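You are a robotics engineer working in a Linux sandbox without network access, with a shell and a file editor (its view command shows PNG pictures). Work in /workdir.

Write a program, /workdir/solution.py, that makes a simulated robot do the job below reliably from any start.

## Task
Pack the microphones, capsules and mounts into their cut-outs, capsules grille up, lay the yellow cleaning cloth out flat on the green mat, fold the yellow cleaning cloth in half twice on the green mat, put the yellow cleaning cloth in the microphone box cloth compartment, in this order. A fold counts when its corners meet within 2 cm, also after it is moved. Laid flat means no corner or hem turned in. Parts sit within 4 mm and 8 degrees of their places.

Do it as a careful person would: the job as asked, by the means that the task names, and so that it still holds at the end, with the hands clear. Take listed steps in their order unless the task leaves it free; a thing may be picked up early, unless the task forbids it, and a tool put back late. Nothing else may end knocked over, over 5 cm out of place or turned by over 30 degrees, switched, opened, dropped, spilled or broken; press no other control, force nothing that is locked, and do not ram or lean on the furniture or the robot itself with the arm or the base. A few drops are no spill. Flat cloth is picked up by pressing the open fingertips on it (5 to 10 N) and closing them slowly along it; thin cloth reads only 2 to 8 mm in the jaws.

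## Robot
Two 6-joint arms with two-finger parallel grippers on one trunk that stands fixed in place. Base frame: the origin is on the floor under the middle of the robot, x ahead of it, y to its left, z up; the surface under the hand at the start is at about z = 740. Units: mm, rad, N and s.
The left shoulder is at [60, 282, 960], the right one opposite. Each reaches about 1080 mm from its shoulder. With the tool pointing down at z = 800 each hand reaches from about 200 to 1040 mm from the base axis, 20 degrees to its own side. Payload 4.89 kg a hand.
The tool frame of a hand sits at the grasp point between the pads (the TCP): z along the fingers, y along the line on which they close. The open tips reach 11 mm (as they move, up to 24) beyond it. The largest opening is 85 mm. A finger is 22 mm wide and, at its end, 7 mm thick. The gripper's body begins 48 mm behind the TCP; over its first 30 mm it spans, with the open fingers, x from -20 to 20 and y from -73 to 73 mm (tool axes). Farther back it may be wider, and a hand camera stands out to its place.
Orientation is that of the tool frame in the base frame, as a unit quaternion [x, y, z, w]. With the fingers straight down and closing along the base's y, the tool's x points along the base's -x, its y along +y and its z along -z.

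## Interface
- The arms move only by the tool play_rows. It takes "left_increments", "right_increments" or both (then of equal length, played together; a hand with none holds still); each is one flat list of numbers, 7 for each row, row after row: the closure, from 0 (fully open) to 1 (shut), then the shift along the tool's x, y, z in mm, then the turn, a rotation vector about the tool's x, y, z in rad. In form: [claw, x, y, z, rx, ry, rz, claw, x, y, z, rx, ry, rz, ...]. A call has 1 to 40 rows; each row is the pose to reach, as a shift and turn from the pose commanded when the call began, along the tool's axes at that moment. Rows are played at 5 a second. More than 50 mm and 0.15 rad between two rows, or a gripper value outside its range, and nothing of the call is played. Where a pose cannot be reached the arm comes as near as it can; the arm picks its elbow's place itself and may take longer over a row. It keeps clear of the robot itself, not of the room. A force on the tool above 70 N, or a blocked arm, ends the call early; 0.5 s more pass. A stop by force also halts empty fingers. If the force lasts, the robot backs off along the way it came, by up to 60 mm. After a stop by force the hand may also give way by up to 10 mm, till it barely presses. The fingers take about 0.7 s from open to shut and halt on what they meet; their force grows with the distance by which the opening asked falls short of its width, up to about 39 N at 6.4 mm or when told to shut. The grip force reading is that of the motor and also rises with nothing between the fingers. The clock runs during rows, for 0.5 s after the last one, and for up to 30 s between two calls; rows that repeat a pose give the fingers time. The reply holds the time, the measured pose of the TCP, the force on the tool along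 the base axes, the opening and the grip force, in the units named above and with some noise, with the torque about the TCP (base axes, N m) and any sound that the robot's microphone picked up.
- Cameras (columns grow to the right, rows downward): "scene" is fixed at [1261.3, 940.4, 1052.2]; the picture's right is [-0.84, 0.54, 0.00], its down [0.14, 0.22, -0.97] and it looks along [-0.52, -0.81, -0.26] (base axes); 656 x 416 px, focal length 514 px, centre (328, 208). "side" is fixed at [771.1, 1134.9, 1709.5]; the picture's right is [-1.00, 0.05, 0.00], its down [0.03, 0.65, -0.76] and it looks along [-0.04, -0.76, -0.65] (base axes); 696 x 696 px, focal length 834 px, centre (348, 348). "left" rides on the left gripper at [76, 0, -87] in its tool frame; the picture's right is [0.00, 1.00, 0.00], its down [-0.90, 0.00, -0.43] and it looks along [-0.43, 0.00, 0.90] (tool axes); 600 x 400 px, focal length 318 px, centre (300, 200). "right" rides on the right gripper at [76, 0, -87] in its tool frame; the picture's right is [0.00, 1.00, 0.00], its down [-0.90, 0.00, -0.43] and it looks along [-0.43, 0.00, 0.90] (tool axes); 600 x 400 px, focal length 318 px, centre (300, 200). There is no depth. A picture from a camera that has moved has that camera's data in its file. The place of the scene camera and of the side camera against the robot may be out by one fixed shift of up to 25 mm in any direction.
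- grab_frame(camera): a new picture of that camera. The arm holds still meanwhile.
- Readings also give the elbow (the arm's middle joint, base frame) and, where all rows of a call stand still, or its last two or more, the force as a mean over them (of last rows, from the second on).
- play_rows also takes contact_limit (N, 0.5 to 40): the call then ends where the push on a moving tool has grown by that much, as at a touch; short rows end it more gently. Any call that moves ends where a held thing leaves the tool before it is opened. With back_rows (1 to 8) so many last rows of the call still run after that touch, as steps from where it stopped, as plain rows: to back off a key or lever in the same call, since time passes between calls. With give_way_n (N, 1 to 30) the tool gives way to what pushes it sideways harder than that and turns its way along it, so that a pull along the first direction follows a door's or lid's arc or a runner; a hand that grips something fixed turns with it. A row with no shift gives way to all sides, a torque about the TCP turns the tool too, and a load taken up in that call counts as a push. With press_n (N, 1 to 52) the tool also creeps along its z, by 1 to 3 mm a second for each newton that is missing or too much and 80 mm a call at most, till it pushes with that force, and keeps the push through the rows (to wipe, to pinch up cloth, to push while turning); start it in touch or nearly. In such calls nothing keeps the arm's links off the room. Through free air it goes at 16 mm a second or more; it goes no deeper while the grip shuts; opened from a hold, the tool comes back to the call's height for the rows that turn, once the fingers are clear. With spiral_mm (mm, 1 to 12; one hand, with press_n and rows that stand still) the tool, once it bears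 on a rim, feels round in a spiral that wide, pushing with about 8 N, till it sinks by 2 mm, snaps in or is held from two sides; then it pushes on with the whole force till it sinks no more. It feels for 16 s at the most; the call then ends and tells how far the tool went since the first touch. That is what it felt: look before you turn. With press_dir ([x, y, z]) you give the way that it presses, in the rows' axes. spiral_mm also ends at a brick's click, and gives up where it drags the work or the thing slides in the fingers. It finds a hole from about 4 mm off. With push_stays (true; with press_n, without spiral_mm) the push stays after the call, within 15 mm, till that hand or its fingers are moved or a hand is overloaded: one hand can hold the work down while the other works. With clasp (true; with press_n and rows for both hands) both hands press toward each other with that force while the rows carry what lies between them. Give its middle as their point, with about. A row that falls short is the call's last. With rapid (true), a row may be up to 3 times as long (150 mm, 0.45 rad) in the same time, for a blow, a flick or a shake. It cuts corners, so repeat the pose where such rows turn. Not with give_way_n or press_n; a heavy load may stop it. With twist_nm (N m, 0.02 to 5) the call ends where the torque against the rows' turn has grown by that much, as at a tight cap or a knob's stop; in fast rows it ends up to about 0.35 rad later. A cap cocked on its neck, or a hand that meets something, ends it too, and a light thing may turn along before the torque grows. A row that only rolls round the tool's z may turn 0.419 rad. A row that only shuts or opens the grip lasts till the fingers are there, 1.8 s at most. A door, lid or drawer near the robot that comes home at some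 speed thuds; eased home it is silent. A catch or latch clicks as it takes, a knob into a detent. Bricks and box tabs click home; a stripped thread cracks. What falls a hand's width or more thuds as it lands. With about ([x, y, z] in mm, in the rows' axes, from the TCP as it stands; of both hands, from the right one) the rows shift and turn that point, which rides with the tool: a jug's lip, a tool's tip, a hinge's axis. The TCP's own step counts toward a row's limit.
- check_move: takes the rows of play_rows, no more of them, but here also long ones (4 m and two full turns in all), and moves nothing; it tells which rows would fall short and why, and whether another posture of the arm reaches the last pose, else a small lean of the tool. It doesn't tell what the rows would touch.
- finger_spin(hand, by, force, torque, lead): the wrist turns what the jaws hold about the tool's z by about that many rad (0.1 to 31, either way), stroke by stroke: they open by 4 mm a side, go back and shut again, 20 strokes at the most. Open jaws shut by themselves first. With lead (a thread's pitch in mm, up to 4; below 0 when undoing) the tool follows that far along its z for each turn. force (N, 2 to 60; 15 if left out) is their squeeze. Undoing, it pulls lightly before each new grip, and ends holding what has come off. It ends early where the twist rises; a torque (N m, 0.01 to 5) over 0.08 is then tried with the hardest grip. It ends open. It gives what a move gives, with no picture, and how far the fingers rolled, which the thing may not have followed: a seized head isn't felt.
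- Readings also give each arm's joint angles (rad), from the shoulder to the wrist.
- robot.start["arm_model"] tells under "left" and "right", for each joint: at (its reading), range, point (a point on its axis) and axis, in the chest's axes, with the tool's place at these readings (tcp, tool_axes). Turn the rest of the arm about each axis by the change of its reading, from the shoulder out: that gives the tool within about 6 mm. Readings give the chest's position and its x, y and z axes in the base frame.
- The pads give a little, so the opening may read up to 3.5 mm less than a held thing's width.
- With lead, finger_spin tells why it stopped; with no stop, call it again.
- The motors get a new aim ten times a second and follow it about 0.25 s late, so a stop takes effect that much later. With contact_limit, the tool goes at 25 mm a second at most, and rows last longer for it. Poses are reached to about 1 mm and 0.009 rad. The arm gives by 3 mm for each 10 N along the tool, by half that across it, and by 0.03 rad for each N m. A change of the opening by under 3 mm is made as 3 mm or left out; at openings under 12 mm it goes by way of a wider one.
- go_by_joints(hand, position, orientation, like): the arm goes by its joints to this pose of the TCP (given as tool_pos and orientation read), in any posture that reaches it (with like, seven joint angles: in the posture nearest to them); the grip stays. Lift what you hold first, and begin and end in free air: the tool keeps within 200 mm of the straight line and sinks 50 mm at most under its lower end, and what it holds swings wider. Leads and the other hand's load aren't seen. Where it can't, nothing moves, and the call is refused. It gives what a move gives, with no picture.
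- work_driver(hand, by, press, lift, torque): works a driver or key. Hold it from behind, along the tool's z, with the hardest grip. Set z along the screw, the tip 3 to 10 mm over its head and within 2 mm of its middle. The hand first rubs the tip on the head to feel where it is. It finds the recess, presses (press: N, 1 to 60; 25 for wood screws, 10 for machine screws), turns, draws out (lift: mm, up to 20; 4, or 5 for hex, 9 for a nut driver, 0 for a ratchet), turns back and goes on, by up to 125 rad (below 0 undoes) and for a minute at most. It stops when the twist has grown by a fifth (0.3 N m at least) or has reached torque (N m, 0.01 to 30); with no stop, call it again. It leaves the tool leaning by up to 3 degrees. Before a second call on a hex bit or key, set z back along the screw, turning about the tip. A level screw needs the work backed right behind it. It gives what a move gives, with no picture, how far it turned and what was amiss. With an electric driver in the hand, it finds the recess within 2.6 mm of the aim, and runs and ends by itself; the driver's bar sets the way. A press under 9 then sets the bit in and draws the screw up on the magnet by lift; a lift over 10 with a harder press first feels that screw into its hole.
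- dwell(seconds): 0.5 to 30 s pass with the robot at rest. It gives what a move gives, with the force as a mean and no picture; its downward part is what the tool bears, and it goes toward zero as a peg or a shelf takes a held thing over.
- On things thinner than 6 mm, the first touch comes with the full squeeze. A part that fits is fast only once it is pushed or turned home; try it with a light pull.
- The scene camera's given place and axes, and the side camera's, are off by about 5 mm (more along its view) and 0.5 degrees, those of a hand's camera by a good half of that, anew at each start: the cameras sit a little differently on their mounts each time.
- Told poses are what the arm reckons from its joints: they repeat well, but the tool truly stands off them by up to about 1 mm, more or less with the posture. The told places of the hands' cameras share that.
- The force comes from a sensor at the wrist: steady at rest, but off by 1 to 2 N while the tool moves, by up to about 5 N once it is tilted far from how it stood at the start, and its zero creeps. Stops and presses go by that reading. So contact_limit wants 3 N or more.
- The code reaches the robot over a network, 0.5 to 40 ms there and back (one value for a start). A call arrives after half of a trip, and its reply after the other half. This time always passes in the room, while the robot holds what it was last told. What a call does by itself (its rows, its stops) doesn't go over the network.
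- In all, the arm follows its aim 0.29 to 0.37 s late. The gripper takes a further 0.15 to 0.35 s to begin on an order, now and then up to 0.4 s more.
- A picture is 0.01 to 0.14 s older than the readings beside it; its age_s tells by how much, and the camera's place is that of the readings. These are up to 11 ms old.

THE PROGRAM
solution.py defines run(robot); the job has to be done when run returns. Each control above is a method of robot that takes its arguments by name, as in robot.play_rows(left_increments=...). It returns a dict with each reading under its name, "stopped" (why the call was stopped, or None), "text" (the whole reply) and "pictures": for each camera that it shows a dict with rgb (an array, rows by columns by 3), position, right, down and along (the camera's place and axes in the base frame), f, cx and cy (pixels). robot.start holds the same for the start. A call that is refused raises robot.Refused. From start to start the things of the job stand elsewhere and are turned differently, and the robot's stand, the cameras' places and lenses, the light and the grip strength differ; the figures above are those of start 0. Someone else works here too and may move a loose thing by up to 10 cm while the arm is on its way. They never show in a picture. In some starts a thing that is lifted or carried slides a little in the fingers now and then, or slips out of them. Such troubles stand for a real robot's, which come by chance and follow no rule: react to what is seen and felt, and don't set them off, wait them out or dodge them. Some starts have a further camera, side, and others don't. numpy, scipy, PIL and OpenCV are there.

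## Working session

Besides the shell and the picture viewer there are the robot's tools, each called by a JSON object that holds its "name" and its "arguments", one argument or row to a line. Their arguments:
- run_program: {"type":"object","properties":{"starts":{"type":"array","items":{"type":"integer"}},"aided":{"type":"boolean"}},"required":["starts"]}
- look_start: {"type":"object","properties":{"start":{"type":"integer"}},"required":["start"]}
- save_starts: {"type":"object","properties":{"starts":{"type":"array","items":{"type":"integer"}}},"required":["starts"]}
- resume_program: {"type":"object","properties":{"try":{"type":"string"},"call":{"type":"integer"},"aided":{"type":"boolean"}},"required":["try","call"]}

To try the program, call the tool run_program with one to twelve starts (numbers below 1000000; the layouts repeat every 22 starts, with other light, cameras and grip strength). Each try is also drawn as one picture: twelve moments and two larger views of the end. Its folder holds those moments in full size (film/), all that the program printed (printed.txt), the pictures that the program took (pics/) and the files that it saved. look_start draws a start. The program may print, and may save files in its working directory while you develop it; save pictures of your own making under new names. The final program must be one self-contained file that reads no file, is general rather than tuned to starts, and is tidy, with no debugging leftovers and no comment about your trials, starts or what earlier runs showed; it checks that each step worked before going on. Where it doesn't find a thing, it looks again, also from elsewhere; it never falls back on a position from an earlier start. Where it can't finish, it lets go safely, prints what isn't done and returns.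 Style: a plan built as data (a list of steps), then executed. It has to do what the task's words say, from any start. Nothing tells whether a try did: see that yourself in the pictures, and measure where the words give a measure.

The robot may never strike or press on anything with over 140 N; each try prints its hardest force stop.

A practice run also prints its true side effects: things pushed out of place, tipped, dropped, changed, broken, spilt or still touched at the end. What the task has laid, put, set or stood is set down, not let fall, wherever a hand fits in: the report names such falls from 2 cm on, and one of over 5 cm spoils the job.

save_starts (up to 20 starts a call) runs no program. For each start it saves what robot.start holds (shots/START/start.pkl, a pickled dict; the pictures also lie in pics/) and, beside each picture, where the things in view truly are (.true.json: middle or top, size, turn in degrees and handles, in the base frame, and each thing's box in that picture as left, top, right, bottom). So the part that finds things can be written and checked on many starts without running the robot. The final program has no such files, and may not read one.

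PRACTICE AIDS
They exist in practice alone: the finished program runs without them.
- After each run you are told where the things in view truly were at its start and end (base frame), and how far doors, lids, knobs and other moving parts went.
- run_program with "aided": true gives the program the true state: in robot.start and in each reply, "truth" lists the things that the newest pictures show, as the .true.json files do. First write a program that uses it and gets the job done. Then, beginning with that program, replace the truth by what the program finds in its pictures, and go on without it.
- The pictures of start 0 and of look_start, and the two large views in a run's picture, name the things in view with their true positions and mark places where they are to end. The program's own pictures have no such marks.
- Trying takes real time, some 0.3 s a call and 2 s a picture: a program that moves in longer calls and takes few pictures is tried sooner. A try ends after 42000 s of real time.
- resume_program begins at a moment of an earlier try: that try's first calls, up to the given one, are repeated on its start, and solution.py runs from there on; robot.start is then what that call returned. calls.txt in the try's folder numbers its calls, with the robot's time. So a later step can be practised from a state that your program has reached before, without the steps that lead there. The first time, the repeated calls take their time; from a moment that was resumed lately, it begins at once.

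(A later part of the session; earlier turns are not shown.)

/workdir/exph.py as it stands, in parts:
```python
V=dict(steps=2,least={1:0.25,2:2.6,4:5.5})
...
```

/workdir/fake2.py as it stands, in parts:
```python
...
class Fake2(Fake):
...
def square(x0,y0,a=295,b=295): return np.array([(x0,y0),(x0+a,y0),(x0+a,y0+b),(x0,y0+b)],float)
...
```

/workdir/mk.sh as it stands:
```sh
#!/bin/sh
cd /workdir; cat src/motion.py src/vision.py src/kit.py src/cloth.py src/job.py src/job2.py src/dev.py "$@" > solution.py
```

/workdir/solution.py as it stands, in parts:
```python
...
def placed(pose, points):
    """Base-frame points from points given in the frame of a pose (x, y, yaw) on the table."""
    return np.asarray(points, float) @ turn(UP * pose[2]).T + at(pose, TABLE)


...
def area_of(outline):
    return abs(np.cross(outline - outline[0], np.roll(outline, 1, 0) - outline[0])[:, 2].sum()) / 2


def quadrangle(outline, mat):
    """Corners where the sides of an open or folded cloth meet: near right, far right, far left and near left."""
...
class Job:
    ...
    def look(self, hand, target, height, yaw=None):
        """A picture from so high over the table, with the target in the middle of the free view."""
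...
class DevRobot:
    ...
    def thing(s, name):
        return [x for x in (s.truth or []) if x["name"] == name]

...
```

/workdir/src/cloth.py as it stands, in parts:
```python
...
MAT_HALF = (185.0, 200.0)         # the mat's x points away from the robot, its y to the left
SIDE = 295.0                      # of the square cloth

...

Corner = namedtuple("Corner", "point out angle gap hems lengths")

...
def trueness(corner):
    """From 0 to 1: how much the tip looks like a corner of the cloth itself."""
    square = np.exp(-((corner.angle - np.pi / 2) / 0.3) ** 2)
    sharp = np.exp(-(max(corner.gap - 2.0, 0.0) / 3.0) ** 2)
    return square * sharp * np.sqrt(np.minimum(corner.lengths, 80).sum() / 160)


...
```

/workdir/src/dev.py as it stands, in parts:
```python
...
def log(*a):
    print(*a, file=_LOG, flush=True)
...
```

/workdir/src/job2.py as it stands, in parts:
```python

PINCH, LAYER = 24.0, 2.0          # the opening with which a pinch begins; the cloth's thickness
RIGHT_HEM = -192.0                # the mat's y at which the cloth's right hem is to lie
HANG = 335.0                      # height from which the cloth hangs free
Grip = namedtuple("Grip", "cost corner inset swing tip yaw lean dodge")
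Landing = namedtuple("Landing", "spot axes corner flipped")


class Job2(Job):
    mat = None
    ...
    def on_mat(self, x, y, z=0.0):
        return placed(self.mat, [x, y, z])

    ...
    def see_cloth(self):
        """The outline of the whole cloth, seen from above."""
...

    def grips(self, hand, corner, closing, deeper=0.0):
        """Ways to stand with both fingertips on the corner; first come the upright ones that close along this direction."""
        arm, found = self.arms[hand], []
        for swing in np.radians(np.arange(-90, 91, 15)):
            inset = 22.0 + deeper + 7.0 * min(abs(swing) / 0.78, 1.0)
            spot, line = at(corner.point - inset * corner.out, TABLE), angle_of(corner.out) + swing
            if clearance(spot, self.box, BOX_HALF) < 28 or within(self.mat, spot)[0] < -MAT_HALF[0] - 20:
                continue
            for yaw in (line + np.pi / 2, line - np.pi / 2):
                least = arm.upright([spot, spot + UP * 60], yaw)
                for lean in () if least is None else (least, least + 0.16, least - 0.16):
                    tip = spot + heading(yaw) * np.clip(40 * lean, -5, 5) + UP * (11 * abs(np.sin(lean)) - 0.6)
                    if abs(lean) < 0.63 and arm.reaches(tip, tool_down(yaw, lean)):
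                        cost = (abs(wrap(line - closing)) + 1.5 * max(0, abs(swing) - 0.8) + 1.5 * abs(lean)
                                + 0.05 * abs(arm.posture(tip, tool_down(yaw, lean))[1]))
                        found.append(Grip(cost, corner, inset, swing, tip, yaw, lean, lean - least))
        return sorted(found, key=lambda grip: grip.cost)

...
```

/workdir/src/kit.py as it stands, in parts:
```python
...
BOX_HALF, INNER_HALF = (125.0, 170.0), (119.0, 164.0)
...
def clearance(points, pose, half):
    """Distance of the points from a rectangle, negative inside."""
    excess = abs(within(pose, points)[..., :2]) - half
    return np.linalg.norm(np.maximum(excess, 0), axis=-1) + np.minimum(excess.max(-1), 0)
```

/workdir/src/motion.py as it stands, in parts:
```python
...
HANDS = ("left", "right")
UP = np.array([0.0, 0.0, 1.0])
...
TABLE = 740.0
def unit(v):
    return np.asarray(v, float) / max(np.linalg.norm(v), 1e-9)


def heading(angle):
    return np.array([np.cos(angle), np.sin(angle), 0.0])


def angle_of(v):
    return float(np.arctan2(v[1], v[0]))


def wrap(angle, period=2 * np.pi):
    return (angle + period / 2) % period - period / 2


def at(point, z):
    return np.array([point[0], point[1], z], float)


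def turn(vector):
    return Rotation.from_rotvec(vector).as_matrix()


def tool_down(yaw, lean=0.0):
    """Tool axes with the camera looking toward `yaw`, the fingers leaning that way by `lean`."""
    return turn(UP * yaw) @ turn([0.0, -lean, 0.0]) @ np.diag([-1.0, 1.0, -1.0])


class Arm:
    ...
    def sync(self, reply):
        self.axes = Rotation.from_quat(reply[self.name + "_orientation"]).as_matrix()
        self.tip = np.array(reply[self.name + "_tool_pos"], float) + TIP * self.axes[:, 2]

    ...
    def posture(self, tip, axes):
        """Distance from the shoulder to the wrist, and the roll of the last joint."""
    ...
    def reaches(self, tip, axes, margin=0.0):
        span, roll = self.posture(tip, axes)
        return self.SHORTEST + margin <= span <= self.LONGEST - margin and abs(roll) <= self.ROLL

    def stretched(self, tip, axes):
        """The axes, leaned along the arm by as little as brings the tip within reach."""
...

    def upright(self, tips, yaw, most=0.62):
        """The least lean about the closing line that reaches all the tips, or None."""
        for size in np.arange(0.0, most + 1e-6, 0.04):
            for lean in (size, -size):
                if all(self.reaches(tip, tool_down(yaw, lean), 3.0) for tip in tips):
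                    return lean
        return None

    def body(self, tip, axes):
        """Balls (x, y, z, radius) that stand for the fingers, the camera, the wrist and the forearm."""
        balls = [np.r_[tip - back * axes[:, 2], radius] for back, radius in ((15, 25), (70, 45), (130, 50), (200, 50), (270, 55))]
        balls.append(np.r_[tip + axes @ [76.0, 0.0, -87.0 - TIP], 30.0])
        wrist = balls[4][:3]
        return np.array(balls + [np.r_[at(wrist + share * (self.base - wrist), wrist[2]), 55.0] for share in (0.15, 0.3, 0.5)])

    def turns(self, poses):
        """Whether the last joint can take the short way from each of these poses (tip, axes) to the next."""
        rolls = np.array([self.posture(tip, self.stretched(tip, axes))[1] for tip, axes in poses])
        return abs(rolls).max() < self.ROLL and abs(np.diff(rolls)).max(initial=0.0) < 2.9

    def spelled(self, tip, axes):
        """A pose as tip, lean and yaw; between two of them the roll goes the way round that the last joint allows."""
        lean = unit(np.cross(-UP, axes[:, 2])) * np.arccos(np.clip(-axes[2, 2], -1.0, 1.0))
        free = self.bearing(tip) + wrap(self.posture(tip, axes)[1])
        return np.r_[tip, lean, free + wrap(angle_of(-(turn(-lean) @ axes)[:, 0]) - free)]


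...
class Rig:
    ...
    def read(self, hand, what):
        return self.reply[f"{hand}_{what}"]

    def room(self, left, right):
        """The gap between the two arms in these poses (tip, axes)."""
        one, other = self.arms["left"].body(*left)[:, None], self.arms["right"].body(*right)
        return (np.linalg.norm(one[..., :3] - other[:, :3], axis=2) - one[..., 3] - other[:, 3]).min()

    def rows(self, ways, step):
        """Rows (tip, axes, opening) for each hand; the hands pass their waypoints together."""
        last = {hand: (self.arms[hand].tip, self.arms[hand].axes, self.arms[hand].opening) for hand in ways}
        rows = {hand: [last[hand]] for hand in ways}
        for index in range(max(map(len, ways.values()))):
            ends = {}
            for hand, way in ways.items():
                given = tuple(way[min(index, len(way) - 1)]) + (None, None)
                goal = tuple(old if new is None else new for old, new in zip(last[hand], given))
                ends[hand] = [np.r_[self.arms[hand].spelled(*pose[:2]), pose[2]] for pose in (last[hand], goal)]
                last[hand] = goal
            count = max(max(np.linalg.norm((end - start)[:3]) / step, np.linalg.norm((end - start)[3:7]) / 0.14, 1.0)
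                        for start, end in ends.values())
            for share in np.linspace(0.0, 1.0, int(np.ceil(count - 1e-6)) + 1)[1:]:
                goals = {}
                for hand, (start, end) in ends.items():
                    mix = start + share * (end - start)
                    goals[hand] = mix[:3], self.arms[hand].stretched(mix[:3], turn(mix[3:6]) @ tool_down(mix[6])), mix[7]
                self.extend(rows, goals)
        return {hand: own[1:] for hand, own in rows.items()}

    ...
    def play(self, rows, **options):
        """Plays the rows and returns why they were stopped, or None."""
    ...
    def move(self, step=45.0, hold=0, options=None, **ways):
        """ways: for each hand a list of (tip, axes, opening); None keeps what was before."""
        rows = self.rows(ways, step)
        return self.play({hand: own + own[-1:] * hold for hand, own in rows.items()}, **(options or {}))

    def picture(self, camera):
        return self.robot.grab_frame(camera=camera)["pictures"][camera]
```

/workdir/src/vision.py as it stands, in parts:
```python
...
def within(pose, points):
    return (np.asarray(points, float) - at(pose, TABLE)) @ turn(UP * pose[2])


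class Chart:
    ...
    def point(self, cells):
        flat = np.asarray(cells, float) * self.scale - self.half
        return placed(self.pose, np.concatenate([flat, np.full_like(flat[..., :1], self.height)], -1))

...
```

```bash
cd /workdir; cp src/job2.py src/job2_old013.txt
python - <<'E'
s=open('src/job2.py').read()
head=s[:s.index("    def grips(self")]
head=head.replace('''PINCH, LAYER = 24.0, 2.0          # the opening with which a pinch begins; the cloth's thickness
RIGHT_HEM = -192.0                # the mat's y at which the cloth's right hem is to lie
HANG = 335.0                      # height from which the cloth hangs free
Grip = namedtuple("Grip", "cost corner inset swing tip yaw lean dodge")
Landing = namedtuple("Landing", "spot axes corner flipped")


''','')
open('src/job2.py','w').write(head.rstrip()+"\n")
m=open('src/motion.py').read()
old=m[m.index("    def upright(self"):m.index("    def body(self")]
new='''    def upright(self, point, yaw, wish=0.0, most=0.5):
        """The lean about the closing line, as near to the wish as may be, that reaches down to this point; or None."""
        for lean in sorted(np.arange(-most, most + 0.01, 0.02), key=lambda lean: abs(lean - wish)):
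            if all(self.reaches(point + UP * rise, tool_down(yaw, lean), 3.0) for rise in (0, 30)):
                return lean
        return None

'''
m=m.replace(old,new)
old=m[m.index("    def turns(self"):m.index("    def spelled(self")]
m=m.replace(old,'')
open('src/motion.py','w').write(m)
c=open('src/cloth.py').read()
c=c.replace('Corner = namedtuple("Corner", "point out angle gap hems lengths")','Corner = namedtuple("Corner", "point out angle gap hems lengths")').replace("SIDE = 295.0 ","SIDE = 292.0 ")
open('src/cloth.py','w').write(c)
E
cat > src/job3.py <<'E'


# ---------------------------------------------------------------- handling the cloth

LAYER = 2.0                       # the cloth's thickness
RIGHT_HEM = -194.0                # the mat's y at which the cloth's right side is to lie
Hold = namedtuple("Hold", "spot line width cost")       # a pinch; its line points to the finger nearer the edge
Grip = namedtuple("Grip", "hold tip axes twist last_axes")


def shortening(opening):
    """How far the fingertips stand back at this opening."""
    return 56.7 - np.sqrt(57.0 ** 2 - (opening / 2 - 6.0) ** 2)


def edge_drop(axes, opening=0.0):
    """How far the lowest edge of the fingers lies under the point between their tips."""
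    return 11 * abs(axes[2, 0]) + (7 + opening / 2) * abs(axes[2, 1]) - shortening(opening)


def holds_at(point, out, angle, swings=(0.0,)):
    """Pinches with both fingertips on this tip of the outline."""
    inset = V["width"] / 2 + 7 + V["deeper"] + np.clip(11 / np.tan(angle / 2), 4, 18)
    return [Hold(at(point - (inset + 4 * abs(swing)) * out, TABLE), angle_of(out) + swing, V["width"], 0.45 * abs(swing))
            for swing in swings]


def descent(end, way, length, run_up):
    """Points along which a hanging cloth is drawn down, so that its lower edge is swept back and it lies without slack."""
    return [end - way * back + UP * up for back, up in ((length + run_up, length + 12), (length - 25, length - 38), (30, 24), (0, 0))]


class Job3(Job2):

    def plan(self, moves):
        """moves: for each hand its possible holds, the turn and the points of its way. The best grips, or None."""
        options = []
        for hand, (holds, twist, points) in moves.items():
            arm, own = self.arms[hand], []
            dodges = (0.0,) if len(moves) == 1 else (0.0, 0.16, -0.16, 0.32, -0.32)
            for hold, side, dodge in itertools.product(holds, (np.pi / 2, -np.pi / 2), dodges):
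                yaw = hold.line + side
                lean = arm.upright(hold.spot, yaw, dodge)
                if lean is None or not self.may_pinch(hold.spot):
                    continue
                axes = tool_down(yaw, lean)
                last_axes = tool_down(yaw + twist, arm.upright(points[-1], yaw + twist, dodge, 0.36) or dodge)
                tip = hold.spot + heading(yaw) * np.clip(60 * lean, -8, 8) + UP * edge_drop(axes, hold.width)
                poses = [(tip, axes)] + [(point, arm.stretched(point, last_axes)) for point in points]
                rolls = np.array([arm.posture(*pose)[1] for pose in poses])
                if all(arm.reaches(*pose) for pose in poses) and (len(moves) == 1 or np.ptp(rolls) < 3.0):
                    cost = hold.cost + 1.5 * abs(lean) + np.arccos(-poses[-1][1][2, 2]) + 0.05 * abs(rolls).max() + 0.2 * np.ptp(rolls)
                    own.append((cost, Grip(hold, tip, axes, twist, last_axes), poses))
            options.append(own)
        for choice in sorted(itertools.product(*options), key=lambda choice: sum(option[0] for option in choice)):
            ways = {hand: option[2] for hand, option in zip(moves, choice)}
            if len(moves) == 1 or self.rig.apart(ways) and self.rig.apart(self.rig.rows(
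                    {hand: [(way[0][0] + UP * 70, way[0][1])] + way for hand, way in ways.items()}, 45.0)):
                return {hand: option[1] for hand, option in zip(moves, choice)}
        return None

    def may_pinch(self, spot):
        return clearance(spot, self.box, BOX_HALF) > 30 and within(self.mat, spot)[0] > -MAT_HALF[0] - 25

    def run_up(self, ends, way, length):
        """The longest run-up for a descent that the hands can reach."""
        for run_up in (75, 60, 45, 35, 25):
            starts = {hand: descent(end, way, length, run_up)[0] for hand, end in ends.items()}
            if all(self.arms[hand].reaches(start, self.arms[hand].stretched(start, tool_down(0.0))) for hand, start in starts.items()):
                return run_up
        return 15

    def holds(self, hand):
        return self.arms[hand].opening == 0 and self.rig.read(hand, "opening") > 0.25

    def pinch(self, grips, layers=1, slide=1.0):
        """Presses the open fingertips on the cloth and shuts them; with `slide` the inner finger stays in its place."""
        rig, missing = self.rig, list(grips)
        for attempt in range(3):
            rows, ways = {}, {}
            for hand in missing:
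                hold, tip, axes = grips[hand][:3]
                width, out = hold.width + 4 * attempt, slide * heading(hold.line)
                tip = tip + UP * (LAYER * layers + 1) - 4 * attempt * out
                ways[hand] = [(at(self.arms[hand].tip, max(self.arms[hand].tip[2], TABLE + 60)),), (tip + UP * 70, axes, width),
                              (tip + UP * 28,), (tip + UP * 9,), (tip,)]
                rows[hand] = [(tip - out * (width - opening) / 2, axes, opening)
                              for opening in [width] * 4 + list(np.linspace(width, 0, V["steps"] + 1)[1:]) + [0.0]]
            if rig.move(**ways):
                break
            rig.play(rows, press_n=8 + attempt)
            rig.move(step=8, hold=1, **{hand: [(self.arms[hand].tip + UP * 12,)] for hand in missing})
            log("PINCH", attempt, layers, {hand: (rig.read(hand, "opening"), rig.read(hand, "grip_force"), round(np.degrees(np.arccos(-grips[hand].axes[2, 2])))) for hand in missing})
            for hand in missing:
                self.arms[hand].sync(rig.reply)
            missing = [hand for hand in missing if not self.holds(hand)]
            if not missing:
                return True
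            rig.move(**{hand: [(None, None, 36.0)] for hand in missing})
        self.set_down(grips)
        return False

    def set_down(self, hands):
        """Lowers what the hands hold, lets go and lifts them clear."""
        holding = [hand for hand in hands if self.holds(hand)]
        for hand in holding:
            tip = self.arms[hand].tip
            away = (tip[2] - TABLE) * unit(self.on_mat(-60, -20) - at(tip, TABLE)) * (len(holding) == 1 and hand == "left")
            self.rig.move(**{hand: [(at(tip + away, min(tip[2], TABLE + 50)),)]})
            self.rig.move(options={"contact_limit": 5}, **{hand: [(at(self.arms[hand].tip, TABLE + 10),)]})
        self.rig.move(**{hand: [(None, None, 36.0)] for hand in hands})
        self.rig.move(**{hand: [(self.arms[hand].tip + UP * 70,)] for hand in hands})

    def low(self, hand, point, axes, opening=0.0):
        """The pose in which the lowest edge of the fingers is as high as this point."""
        axes = self.arms[hand].stretched(point, axes)
        return point + UP * edge_drop(axes, opening), axes, opening

    def carry(self, grips, ways, step=30.0):
        """Brings the pinched cloth along the ways; if it is lost, sets down what is left."""
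        stopped = self.rig.move(step=step, hold=1, **{hand: [self.low(hand, point, grips[hand].last_axes) for point in way]
                                                      for hand, way in ways.items()})
        if stopped or not all(map(self.holds, grips)):
            log("LOST", stopped, [self.rig.read(hand, "opening") for hand in grips])
            self.set_down(grips)
            return False
        return True

    def sweep(self, grips, ends):
        """Lets go, and brushes the pinched ridge down toward the edge with the inner finger."""
        ways = {}
        for hand, grip in grips.items():
            out, width = heading(grip.hold.line + grip.twist), grip.hold.width
            ways[hand] = [self.low(hand, ends[hand] + out * share * width * V["sweep"], grip.last_axes, 16.0) for share in (0, 0, 0, 0, 0.15, 0.3, 0.5, 0.75, 1)]
            ways[hand] += [(ways[hand][-1][0] + UP * rise,) for rise in (10, 35, 75)]
        if self.rig.move(**ways):
            self.set_down(grips)

    def unpinch(self, grips):
        """Opens under a light press, the inner finger at rest, so that the outer one draws the pinched ridge flat."""
        rows = {}
        for hand, grip in grips.items():
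            arm, out, wide = self.arms[hand], heading(grip.hold.line + grip.twist), grip.hold.width + V["wide"]
            rows[hand] = [(arm.tip + out * opening / 2 + UP * (edge_drop(arm.axes, opening) - edge_drop(arm.axes)), arm.axes, opening)
                          for opening in [0, 0, 0, 6, 12, 12, *np.arange(18, wide, 6), wide, wide]]
        stopped = self.rig.play(rows, press_n=4)
        log("UNPINCH", stopped)
        for hand in grips:
            self.arms[hand].opening = max(self.arms[hand].opening, 20.0)
        self.rig.move(step=20, **{hand: [(self.arms[hand].tip + UP * 10,), (self.arms[hand].tip + UP * 70,)] for hand in grips})

    def release(self, grips, ends):
        if V["closeups"]:
            [self.rig.picture(hand) for hand in grips]
        self.unpinch(grips) if V["release"] == "unpinch" else self.sweep(grips, ends)

    # ------------------------------------------------------------ laying it flat

    def front(self):
        """The mat's x at which the cloth's near side is to lie."""
        return next((x for x in np.arange(-178, -110, 8.0) if self.arms["left"].reaches(self.on_mat(x + 38, 60), tool_down(0), 40)), -110)

    def draw(self, corner):
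        """Draws the cloth out by this tip to the mat's right side, where both hands reach it."""
        goal = self.on_mat(self.front() + 230, RIGHT_HEM - 12, LAYER + V["h0"])
        along = at(goal - corner.point, 0)
        dragged = np.linalg.norm(along) > 80 and unit(along) @ corner.out > V["drag"] and unit(along) @ heading(self.mat[2] - np.pi / 2) > 0.3
        way = heading(self.mat[2] - 1.25)
        holds = holds_at(corner.point, corner.out, corner.angle, (0.0, 0.5, -0.5))
        end = goal - way * (np.linalg.norm(at(corner.point - holds[0].spot, 0)) + holds[0].width / 2)
        if dragged:
            points = [holds[0].spot + 0.25 * (end - holds[0].spot) + UP * 45, end - way * 30 + UP * 24, end]
        else:
            points = [at(holds[0].spot + 0.5 * (self.on_mat(0, 0) - holds[0].spot), TABLE + 390)] + descent(end, way, 350, 30)
        grips = self.plan({"left": (holds, wrap(angle_of(way) - angle_of(corner.out)), points)})
        if grips is None:
            return False
        log("DRAW", within(self.mat, corner.point)[:2].round().tolist(), round(trueness(corner), 2), dragged)
        if self.pinch(grips) and self.carry(grips, {"left": points}, 35.0):
            self.release(grips, {"left": end})
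            self.cloth, self.laid = goal - 190 * way, [(goal, trueness(corner))]
        return True

    def spread(self, left, right):
        """Hangs the cloth from these two tips, stretches it and draws it down flat; False if the hands can't take them."""
        rig, way = self.rig, -heading(self.mat[2])
        aside, line = np.cross(way, UP), angle_of(left.point - right.point)
        if V["across"]:
            holds = {hand: [Hold(at(c.point + sign * (V["width"] / 2 + 11) * heading(line) + 15 * heading(line - np.pi / 2), TABLE), line + np.pi * (sign > 0), V["width"], 0)] for hand, c, sign in (("left", left, -1), ("right", right, 1))}
            inset = np.array([15, V["width"] + 11])
        else:
            holds = {hand: holds_at(c.point, c.out, c.angle, (0.0, 0.4, -0.4, 0.8, -0.8)) for hand, c in (("left", left), ("right", right))}
            inset = np.full(2, (V["width"] + 18 + V["deeper"]) / np.sqrt(2))
        length, widest = SIDE - inset[0], SIDE - 2 * inset[1]
        span = np.clip(np.linalg.norm(holds["left"][0].spot - holds["right"][0].spot) - 35, 120, widest - 15)

        def ways(span):
            ends = {hand: self.on_mat(self.front() + inset[0], RIGHT_HEM + inset[1] + span * (hand == "left"), LAYER + V["h0"]) for hand in HANDS}
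            run_up = self.run_up(ends, way, length)
            over = [(-V["over"], 26), (4, 5), (0, 0)] if V["over"] else [(0, 0)]
            return {hand: [end - way * 200 + UP * (length + 75)] + descent(end, way, length, run_up)[:-1] + [end - way * b + UP * u for b, u in over] for hand, end in ends.items()}

        twist = wrap(angle_of(aside) - line)
        grips = self.plan({hand: (holds[hand], twist, points) for hand, points in ways(span).items()})
        if grips is None:
            return False
        log("SPREAD", [(within(self.mat, c.point)[:2].round().tolist(), round(trueness(c), 2), round(np.degrees(wrap(grips[h].hold.line - angle_of(c.out))))) for h, c in (("left", left), ("right", right))])
        if not self.pinch(grips):
            return True
        if rig.move(step=35, **{hand: [(self.arms[hand].tip + UP * 90,)] for hand in HANDS}) and self.set_down(HANDS) is None:
            return True
        if not self.carry(grips, {hand: points[:1] for hand, points in ways(span).items()}, 35.0):
            return True
        taut = rig.move(step=4, options={"contact_limit": 3}, left=[(ways(widest + 30)["left"][0],)])
        for hand in HANDS:
            self.arms[hand].sync(rig.reply)
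        span = aside @ (self.arms["left"].tip - self.arms["right"].tip) - V["slack"]
        log("WIDTH", round(span), round(widest), bool(taut), [rig.read(hand, "opening") for hand in HANDS], rig.read("left", "force"))
        if V["closeups"]:
            rig.picture("scene")
        if self.carry(grips, {hand: points[1:] for hand, points in ways(span).items()}):
            self.release(grips, {hand: points[-1] for hand, points in ways(span).items()})
            self.laid = [(self.on_mat(self.front(), RIGHT_HEM + y), trueness(c)) for y, c in ((0, right), (span + 2 * inset[1], left))]
        self.cloth = self.on_mat(self.front() + SIDE / 2, RIGHT_HEM + SIDE / 2)
        return True

    # ------------------------------------------------------------ folding

    def drape(self, spots, middle, way, length, layers, width, tab=False):
        """Pinches up a ridge between the two spots, hangs the cloth from it and lays it down so that the ridge leads this way."""
        line, half = angle_of(spots["left"] - spots["right"]) + np.pi / 2, np.linalg.norm(spots["left"] - spots["right"]) / 2
        ends = {hand: middle + sign * half * np.cross(way, UP) for hand, sign in zip(HANDS, (1, -1))}
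        run_up = self.run_up(ends, way, length)
        ways = {hand: descent(end, way, length, run_up) for hand, end in ends.items()}
        grips = self.plan({hand: ([Hold(at(spots[hand], TABLE), line, width, 0.0)], wrap(angle_of(way) - line), ways[hand]) for hand in HANDS})
        log("DRAPE", run_up, grips is not None)
        if grips is None or not self.pinch(grips, layers, float(tab)):
            return False
        rise = max(way[0][2] for way in ways.values()) - TABLE + 15
        start, twist = (self.arms["left"].tip + self.arms["right"].tip) / 2, grips["left"].twist
        goal = (ways["left"][0] + ways["right"][0]) / 2
        if self.rig.move(step=28, **{hand: [(at(start + share * (goal - start) + turn(UP * share * twist) @ (self.arms[hand].tip - start), TABLE + rise),
                                                None if share == 0 else grips[hand].last_axes if share == 1 else turn(UP * share * twist) @ grips[hand].axes)
                                               for share in np.linspace(0, 1, 2 + int(abs(twist) / 0.3))] for hand in HANDS}):
            self.set_down(HANDS)
            return False
        if V["closeups"]:
            self.rig.picture("scene")
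        if not self.carry(grips, ways, 25.0):
            return False
        if V["closeups"]:
            self.rig.picture("left")
        self.unpinch(grips) if tab else self.sweep(grips, ends)
        return True
E
python - <<'E'
m=open('/workdir/src/motion.py').read()
old=m[m.index("    def room(self"):m.index("    def rows(self")]
new='''    def apart(self, rows):
        """Whether the two arms keep clear of each other in all these poses (tip, axes)."""
        for left, right in zip(rows["left"], rows["right"]):
            one, other = self.arms["left"].body(*left[:2])[:, None], self.arms["right"].body(*right[:2])
            if (np.linalg.norm(one[..., :3] - other[:, :3], axis=2) - one[..., 3] - other[:, 3]).min() < 4.0:
                return False
        return True

'''
open('/workdir/src/motion.py','w').write(m.replace(old,new))
E
cat mk.sh; cat fake.py | head -40
```

```text
#!/bin/sh
cd /workdir; cat src/motion.py src/vision.py src/kit.py src/cloth.py src/job.py src/job2.py src/dev.py "$@" > solution.py
"""Offline dry run with a kinematic fake robot whose pictures are warped from a real one: catches crashes and row limit violations."""
import sys,pickle,numpy as np,json,glob,os,runpy,cv2
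from scipy.spatial.transform import Rotation as Rot
from lay import layout
import dv
class Refused(Exception): pass
class Fake:
    Refused=Refused
    def __init__(s,n,src,z):
        s.start=pickle.load(open(f'/workdir/shots/{n}/start.pkl','rb')); s.T=[t for v in layout(n).values() for t in v]; s.start['truth']=s.T; s.cur=dict(s.start); s.t=0; s.src=dv.load(src); s.z=z
    def play_rows(s,**kw):
        r=dict(s.cur); r['pictures']={}
        for h in('left','right'):
            if h+'_increments' not in kw: continue
            a=np.array(kw[h+'_increments']).reshape(-1,7); assert len(a)<=40
            p=np.array(r[h+'_tool_pos']); R=Rot.from_quat(r[h+'_orientation'])
            z=np.vstack([np.zeros(7),a])
            assert np.linalg.norm(np.diff(z[:,1:4],axis=0),axis=1).max()<=50*(3 if kw.get('rapid') else 1),'step'
            q=Rot.from_rotvec(z[:,4:]); assert (q[:-1].inv()*q[1:]).magnitude().max()<=.15,'turn'
            r[h+'_tool_pos']=(p+R.apply(a[-1,1:4])).round(2).tolist(); r[h+'_orientation']=list((R*q[-1]).as_quat()); r[h+'_opening']=round(max(float(os.environ.get('W',16.5)),85*(1-a[-1,0])),1)
        s.t+=len(a)/5+.5; r['time']=round(s.t,1); s.cur=r; return r
    def grab_frame(s,camera):
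        p=dict(s.start['pictures'][camera])
        if camera in('left','right'):
            A=Rot.from_quat(s.cur[camera+'_orientation']).as_matrix()
            p.update(position=s.cur[camera+'_tool_pos']+A@[76,0,-87],right=A[:,1],down=A@dv.unit([-.9,0,-.43]),along=A@dv.unit([-.43,0,.9]))
            p['rgb']=dv.sample(s.src['rgb'],dv.project(s.src,dv.on_level(p,np.dstack(np.meshgrid(np.arange(600),np.arange(400))),s.z)))
        return {'pictures':{camera:p},'truth':s.T,'stopped':None}
if __name__=='__main__':
    f=Fake(int(sys.argv[1]),sys.argv[2],float(sys.argv[3])); os.makedirs('/tmp/f',exist_ok=True)
    os.chdir('/tmp/f'); runpy.run_path('/workdir/solution.py')['run'](f); print('ok',f.t)
```

```bash
cd /workdir; sed -i 's#src/job2.py#src/job2.py src/job3.py#' mk.sh
cat > exph.py <<'E'

V=dict(width=32,deeper=2,steps=3,sweep=0.9,wide=24,closeups=True,release='unpinch',h0=1.0,drag=0.2,across=0,over=0,slack=4)
def truth(job):
    T=job.rig.robot.thing('yellow cleaning cloth')
    return (within(job.mat,np.array(T[0]['own_corners'],float)),T[0]['lies_open'],T[0]['top_z']-740) if T else (np.zeros((4,3)),0,0)
def stage(job,name,outline=None):
    c,o,z=truth(job)
    d=dict(name=name,pic=job.rig.robot.n,t=job.rig.robot.t,true=c.round().tolist(),open=o,top=z)
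    if outline is not None:
        q=quadrangle(outline,job.mat); d.update(area=round(area_of(outline)/292**2,3),quad=[within(job.mat,k.point)[:2].round().tolist() for k in q],gaps=[round(k.gap,1) for k in q])
    log('STAGE',d)
def view(job,name):
    o=job.see_cloth(); stage(job,name,o); return o
def run(robot):
    try: main(DevRobot(robot))
    except Exception as e:
        import traceback; log(traceback.format_exc()); print('EXC',repr(e)[:100])
def nearest(job,o,x,y): return min(quadrangle(o,job.mat),key=lambda k:np.linalg.norm(k.point-job.on_mat(x,y)))
def resumed(robot):
    s7=robot.start['time']>150
    job=Job3(robot); err=[-3.1,-3.3,0.6,0.17,0.09,0] if s7 else [-2.4,0.4,1,0,0.45,0.11]
    job.errors['left']=np.r_[err[:3],np.radians(err[3:])]
    job.mat=np.r_[845,279,np.radians(-45)]; job.box=np.r_[586,29,np.radians(-134)] if s7 else np.r_[507,20,np.radians(-49)]
    job.cloth=job.on_mat(-40,-40); return job
def solid(k): return k._replace(point=k.point-k.out*max(0,k.gap-5))
def cycle(job,o,name):
    q=quadrangle(o,job.mat); job.spread(solid(q[0]),solid(q[1])); return view(job,name)
def fold1(job,o):
    q=[k.point for k in quadrangle(o,job.mat)]; X=heading(job.mat[2]); Y=np.cross(UP,X)
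    r,l=(q[0]+q[1])/2,(q[2]+q[3])/2; e=unit(l-r); depth=np.linalg.norm(q[1]+q[2]-q[0]-q[3])/2
    x=max(job.front()+150,-20)
    ok=job.drape({'left':l-e*17,'right':r+e*17},job.on_mat(x,RIGHT_HEM+11,2*LAYER+0.7),-Y,depth/2-20,1,40)
    job.cloth=job.on_mat(x,RIGHT_HEM+73); return view(job,'fold1')
def fold2(job,o):
    q=[k.point for k in quadrangle(o,job.mat)]; X=heading(job.mat[2])
    r,l=(q[0]+q[1])/2,(q[2]+q[3])/2; e=unit(l-r); depth=np.linalg.norm(q[1]+q[2]-q[0]-q[3])/2
    ok=job.drape({'left':l-e*V.get('in2',20),'right':r+e*17},job.on_mat(-70,RIGHT_HEM+72,4*LAYER+0.7),-X,depth/2-22,2,44)
    job.cloth=job.on_mat(-10,RIGHT_HEM+73); return view(job,'fold2')
def lift_packet(job,o,middle,way):
    q=[k.point for k in quadrangle(o,job.mat)]
    e=unit(q[3]-q[0]); n=np.cross(e,UP)
    ok=job.drape({'left':q[3]-e*20+n*34,'right':q[0]+e*17+n*34},middle-way*(56-73),way,90,4,44,True)
    job.cloth=at(middle,TABLE); return view(job,'carried')
E
cat > exp12.py <<'E'
def ears(job,o):
    rig=job.rig; a=job.arms['left']
    k=nearest(job,o,86,106); edge=k.point-k.out*k.gap; out=k.out
    g=job.plan({'left':([Hold(edge-out*12,angle_of(out),0.,0)],0.,[edge-out*50])})['left']
    t=g.tip+UP*(2*LAYER+1)
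    rig.move(left=[(t+UP*70,g.axes,0.),(t+UP*20,),(t+UP*6,),(t,)])
    rig.play({'left':[(t,g.axes,0.)]*4+[(t-out*d,g.axes,0.) for d in (4,9,15,21,27,32,32,32)]},press_n=3)
    rig.move(left=[(a.tip+UP*80,None,85.)],hold=2); rig.picture('left'); stage(job,'stroke')
    c=truth(job)[0]
    if np.linalg.norm(c[3,:2]-c[2,:2])>280: return
    o=view(job,'stroked'); k=nearest(job,o,86,106); edge=k.point-k.out*k.gap; out=k.out
    h=Hold(edge-out*52,angle_of(out),32,0); e=h.spot-out*16+UP*3
    G=job.plan({'left':([h],0.,[e])}); job.pinch(G); ax=G['left'].axes; tilt=turn(np.cross(out,UP)*0.7)@ax
    rig.move(step=20,hold=2,left=[(e+UP*50,ax)]); rig.picture('left'); rig.picture('scene'); stage(job,'up')
    rig.move(step=20,hold=2,left=[(e+out*25+UP*25,tilt)]); rig.picture('left'); rig.picture('scene'); stage(job,'tilted')
    rig.move(step=8,hold=2,left=[(e+out*20+UP*9,tilt),(e-out*5+UP*5,turn(np.cross(out,UP)*0.35)@ax),(e-out*15+UP*2,ax),(e,)]); rig.picture('left'); stage(job,'down')
    job.unpinch(G)
def main(robot):
    job=resumed(robot); o=view(job,'start')
    ears(job,o); o=view(job,'ears')
    o=cycle(job,o,'diag')
    V.update(across=1); o=cycle(job,o,'across')
    o=fold1(job,o); o=fold2(job,o); job.look('left',job.cloth,280,job.mat[2])
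    X=heading(job.mat[2]); o=lift_packet(job,o,job.on_mat(-60,-120,4*LAYER+1),-X); job.look('left',job.cloth,280,job.mat[2])
E
./mk.sh exph.py exp12.py
cat > fake3.py <<'E'
from fake2 import *
import time
for n in sys.argv[1:]:
    f=Fake2(int(n)); os.makedirs('/tmp/f',exist_ok=True); os.chdir('/tmp/f'); os.environ['W']='2'
    src=open('/workdir/solution.py').read(); G={}; exec(compile(src,'/workdir/solution.py','exec'),G); J=G['Job3']
    x0=-110 if n=='15' else -178; f.poly=square(x0,-194,292,292)
    def res(robot):
        j=J(robot); j.errors['left']=np.zeros(6); j.mat=f.mat; f.box=j.box=np.r_[dv.placed(f.mat,[0,-420,0])[:2],f.mat[2]]; j.cloth=j.on_mat(-40,-40); return j
    G['resumed']=res; dr=J.drape
    def dr2(j,s,m,w,l,layers,*a):
        r=dr(j,s,m,w,l,layers,*a); x=max(x0+150,-20); f.poly=square(x-146,-196,292,146) if layers==1 else square(-83,-196,146,146); return r
    J.drape=dr2; pr=f.play_rows
    def pr2(**kw):
        if kw.get('contact_limit')==3: kw['left_increments']=kw['left_increments'][:28]; return dict(pr(**kw),stopped='touch')
        return dict(pr(**kw),stopped=None)
    f.play_rows=pr2; pl=J.plan
    def pl2(j,m):
        t=time.time(); r=pl(j,m); G['log']('PLAN',round(time.time()-t,1),r and {h[0]:(round(np.degrees(np.arccos(-g.axes[2,2]))),round(np.degrees(np.arccos(-g.last_axes[2,2])))) for h,g in r.items()}); return r
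    J.plan=pl2
    G['run'](f); print(n,'ok',round(f.t)); os.system('grep -E "^(Trace|  File|[A-Za-z]*Error|Halt|PLAN|DRAPE|WIDTH|LOST)" /tmp/f/log.txt | tr -d "\'" | tr "\n" " "; echo'); os.chdir('/workdir')
E
python fake3.py 7 2 15 10 20
```

```text
PLAN 0.0 None Traceback (most recent call last):   File "/workdir/solution.py", line 1339, in run   File "/workdir/solution.py", line 1387, in main   File "/workdir/solution.py", line 1371, in ears TypeError: NoneType object is not subscriptable 
PLAN 0.0 None Traceback (most recent call last):   File "/workdir/solution.py", line 1339, in run   File "/workdir/solution.py", line 1387, in main   File "/workdir/solution.py", line 1371, in ears TypeError: NoneType object is not subscriptable 
PLAN 0.0 {l: (0, 0)} PLAN 0.0 {l: (0, 0)} PLAN 0.2 {l: (0, 0), r: (0, 0)} WIDTH 214 218 True [2.0, 2.0] [0.0, 0.0, 0.0] PLAN 0.1 {l: (0, 0), r: (0, 0)} WIDTH 202 206 True [2.0, 2.0] [0.0, 0.0, 0.0] PLAN 0.0 {l: (0, 0), r: (0, 0)} DRAPE 75 True PLAN 0.0 {l: (9, 9), r: (0, 0)} DRAPE 75 True PLAN 0.0 {l: (9, 9), r: (0, 0)} DRAPE 75 True 
PLAN 0.0 None Traceback (most recent call last):   File "/workdir/solution.py", line 1339, in run   File "/workdir/solution.py", line 1387, in main   File "/workdir/solution.py", line 1371, in ears TypeError: NoneType object is not subscriptable 
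PLAN 0.0 None Traceback (most recent call last):   File "/workdir/solution.py", line 1339, in run   File "/workdir/solution.py", line 1387, in main   File "/workdir/solution.py", line 1371, in ears TypeError: NoneType object is not subscriptable 
EXC TypeError("'NoneType' object is not subscriptable")
7 ok 2
EXC TypeError("'NoneType' object is not subscriptable")
2 ok 2
15 ok 149
EXC TypeError("'NoneType' object is not subscriptable")
10 ok 3
EXC TypeError("'NoneType' object is not subscriptable")
20 ok 2
```

```bash
cd /workdir; python - <<'E'
s=open('exp12.py').read()
s=s.replace("nearest(job,o,86,106)","nearest(job,o,110,-194)").replace("np.linalg.norm(c[3,:2]-c[2,:2])>280","np.linalg.norm(c[3,:2]-c[1,:2])>395")
s=s.replace("""    ears(job,o); o=view(job,'ears')
    o=cycle(job,o,'diag')
""","""    o=cycle(job,o,'diag')
    if nearest(job,o,110,-194).gap>12 or robot.t<100: ears(job,o); o=view(job,'ears')
""")
open('exp12.py','w').write(s)
E
./mk.sh exph.py exp12.py; python fake3.py 7 2 10 20
```

```text
PLAN 0.8 {l: (0, 0), r: (0, 0)} WIDTH 214 218 True [2.0, 2.0] [0.0, 0.0, 0.0] PLAN 0.0 {l: (0, 0)} PLAN 0.0 {l: (0, 0)} PLAN 0.2 {l: (0, 0), r: (0, 0)} WIDTH 202 206 True [2.0, 2.0] [0.0, 0.0, 0.0] PLAN 0.1 {l: (0, 0), r: (0, 0)} DRAPE 75 True PLAN 0.1 {l: (0, 0), r: (9, 9)} DRAPE 75 True PLAN 0.1 {l: (0, 0), r: (9, 9)} DRAPE 75 True 
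PLAN 0.8 {l: (0, 0), r: (8, 11)} WIDTH 214 218 True [2.0, 2.0] [0.0, 0.0, 0.0] PLAN 0.0 {l: (0, 0)} PLAN 0.0 {l: (0, 0)} PLAN 0.3 {l: (0, 0), r: (3, 0)} WIDTH 202 206 True [2.0, 2.0] [0.0, 0.0, 0.0] PLAN 0.1 {l: (0, 0), r: (3, 0)} DRAPE 35 True PLAN 0.1 {l: (0, 0), r: (9, 9)} DRAPE 75 True PLAN 0.1 {l: (0, 0), r: (9, 9)} DRAPE 75 True 
PLAN 0.9 {l: (0, 0), r: (9, 10)} WIDTH 214 218 True [2.0, 2.0] [0.0, 0.0, 0.0] PLAN 0.0 {l: (0, 0)} PLAN 0.0 {l: (0, 0)} PLAN 0.3 {l: (0, 0), r: (6, 0)} WIDTH 202 206 True [2.0, 2.0] [0.0, 0.0, 0.0] PLAN 0.1 {l: (0, 0), r: (3, 0)} DRAPE 35 True PLAN 0.1 {l: (0, 0), r: (9, 9)} DRAPE 75 True PLAN 0.1 {l: (0, 0), r: (9, 9)} DRAPE 75 True 
PLAN 0.7 {l: (0, 0), r: (0, 0)} WIDTH 214 218 True [2.0, 2.0] [0.0, 0.0, 0.0] PLAN 0.0 {l: (0, 0)} PLAN 0.0 {l: (0, 0)} PLAN 0.1 {l: (0, 0), r: (0, 0)} WIDTH 202 206 True [2.0, 2.0] [0.0, 0.0, 0.0] PLAN 0.1 {l: (0, 0), r: (0, 0)} DRAPE 75 True PLAN 0.1 {l: (0, 0), r: (9, 9)} DRAPE 75 True PLAN 0.1 {l: (0, 0), r: (9, 9)} DRAPE 75 True 
7 ok 161
2 ok 162
10 ok 162
20 ok 158/workdir/solution.py:1090: RuntimeWarning: invalid value encountered in arccos
  cost = hold.cost + 1.5 * abs(lean) + np.arccos(-poses[-1][1][2, 2]) + 0.05 * abs(rolls).max() + 0.2 * np.ptp(rolls)
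/workdir/solution.py:1090: RuntimeWarning: invalid value encountered in arccos
  cost = hold.cost + 1.5 * abs(lean) + np.arccos(-poses[-1][1][2, 2]) + 0.05 * abs(rolls).max() + 0.2 * np.ptp(rolls)
```

```bash
cd /workdir; sed -i 's/np.arccos(-poses\[-1\]\[1\]\[2, 2\])/np.hypot(*poses[-1][1][2, :2])/; s/round(np.degrees(np.arccos(-grips\[hand\].axes\[2, 2\])))/round(57 * np.hypot(*grips[hand].axes[2, :2]))/' src/job3.py; sed -i 's/np.degrees(np.arccos(-g.axes\[2,2\]))/57*np.hypot(*g.axes[2,:2])/; s/np.degrees(np.arccos(-g.last_axes\[2,2\]))/57*np.hypot(*g.last_axes[2,:2])/' fake3.py; ./mk.sh exph.py exp12.py; python fake3.py 7
```

```text
PLAN 0.7 {l: (0, 0), r: (0, 0)} WIDTH 214 218 True [2.0, 2.0] [0.0, 0.0, 0.0] PLAN 0.0 {l: (0, 0)} PLAN 0.0 {l: (0, 0)} PLAN 0.2 {l: (0, 0), r: (0, 0)} WIDTH 202 206 True [2.0, 2.0] [0.0, 0.0, 0.0] PLAN 0.1 {l: (0, 0), r: (0, 0)} DRAPE 75 True PLAN 0.1 {l: (0, 0), r: (9, 9)} DRAPE 75 True PLAN 0.1 {l: (0, 0), r: (9, 9)} DRAPE 75 True 
7 ok 161
```

{"name": "resume_program", "arguments": {
  "try": "013_start7",
  "call": 84,
  "aided": true
}}

```text
start 7: the program ran to its end; ended at 312 s after 57 calls; force stops 0; side effects: none; picture: runs/016_start7/film.png
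truly, at the start (base frame, mm): microphone box middle [682.0, 124.0, 754.0], turned 166.0 degrees; pencil microphone middle [692.0, 59.0, 758.0], turned -100.0 degrees; microphone capsule middle [593.0, 86.0, 762.0], turned -14.0 degrees; swivel mount middle [734.0, 103.0, 764.0], turned -108.0 degrees; pencil microphone middle [672.0, 8.0, 758.0], turned -107.0 degrees; microphone capsule middle [579.0, 30.0, 762.0], turned -14.0 degrees; swivel mount middle [651.0, 123.0, 764.0], turned -101.0 degrees; yellow cleaning cloth middle [990.0, 506.0, 758.0], its own corners [[968.0, 396.0, 741.0], [997.0, 490.0, 741.0], [990.0, 632.0, 741.0], [924.0, 453.0, 743.0]], 28% lying open; green mat top [845.0, 279.0, 740.0], turned -135.0 degrees; microphone box cloth compartment top [667.0, 62.0, 748.0], turned 166.0 degrees; blue jack plug middle [637.0, -329.0, 747.0], turned -135.0 degrees; red jack plug middle [661.0, -305.0, 747.0], turned -135.0 degrees; blue jack plug middle [612.0, -354.0, 747.0], turned -135.0 degrees; red jack plug middle [687.0, -279.0, 747.0], turned -135.0 degrees; blue jack lead middle [543.0, -260.0, 743.0]; red jack lead middle [592.0, -211.0, 743.0]
truly, at the end (base frame, mm): microphone box middle [586.0, 29.0, 754.0], turned -134.0 degrees; pencil microphone middle [628.0, 4.0, 759.0], turned -43.0 degrees; microphone capsule middle [578.0, -74.0, 762.0], turned 52.0 degrees; swivel mount middle [633.0, 60.0, 764.0], turned -49.0 degrees; pencil microphone middle [664.0, -44.0, 759.0], turned -48.0 degrees; microphone capsule middle [616.0, -114.0, 762.0], turned 51.0 degrees; swivel mount middle [574.0, 2.0, 764.0], turned -34.0 degrees; yellow cleaning cloth middle [795.0, 205.0, 742.0], its own corners [[999.0, 199.0, 741.0], [796.0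, 409.0, 741.0], [595.0, 209.0, 744.0], [793.0, 81.0, 741.0]], 90% lying open; green mat top [845.0, 279.0, 740.0], turned -135.0 degrees; microphone box cloth compartment top [632.0, -15.0, 748.0], turned -134.0 degrees; blue jack lead middle [543.0, -260.0, 743.0]; blue jack plug middle [612.0, -354.0, 747.0], turned -135.0 degrees; blue jack plug middle [637.0, -329.0, 747.0], turned -135.0 degrees; red jack lead middle [592.0, -211.0, 743.0]; red jack plug middle [661.0, -305.0, 747.0], turned -135.0 degrees; red jack plug middle [687.0, -279.0, 747.0], turned -135.0 degrees
```

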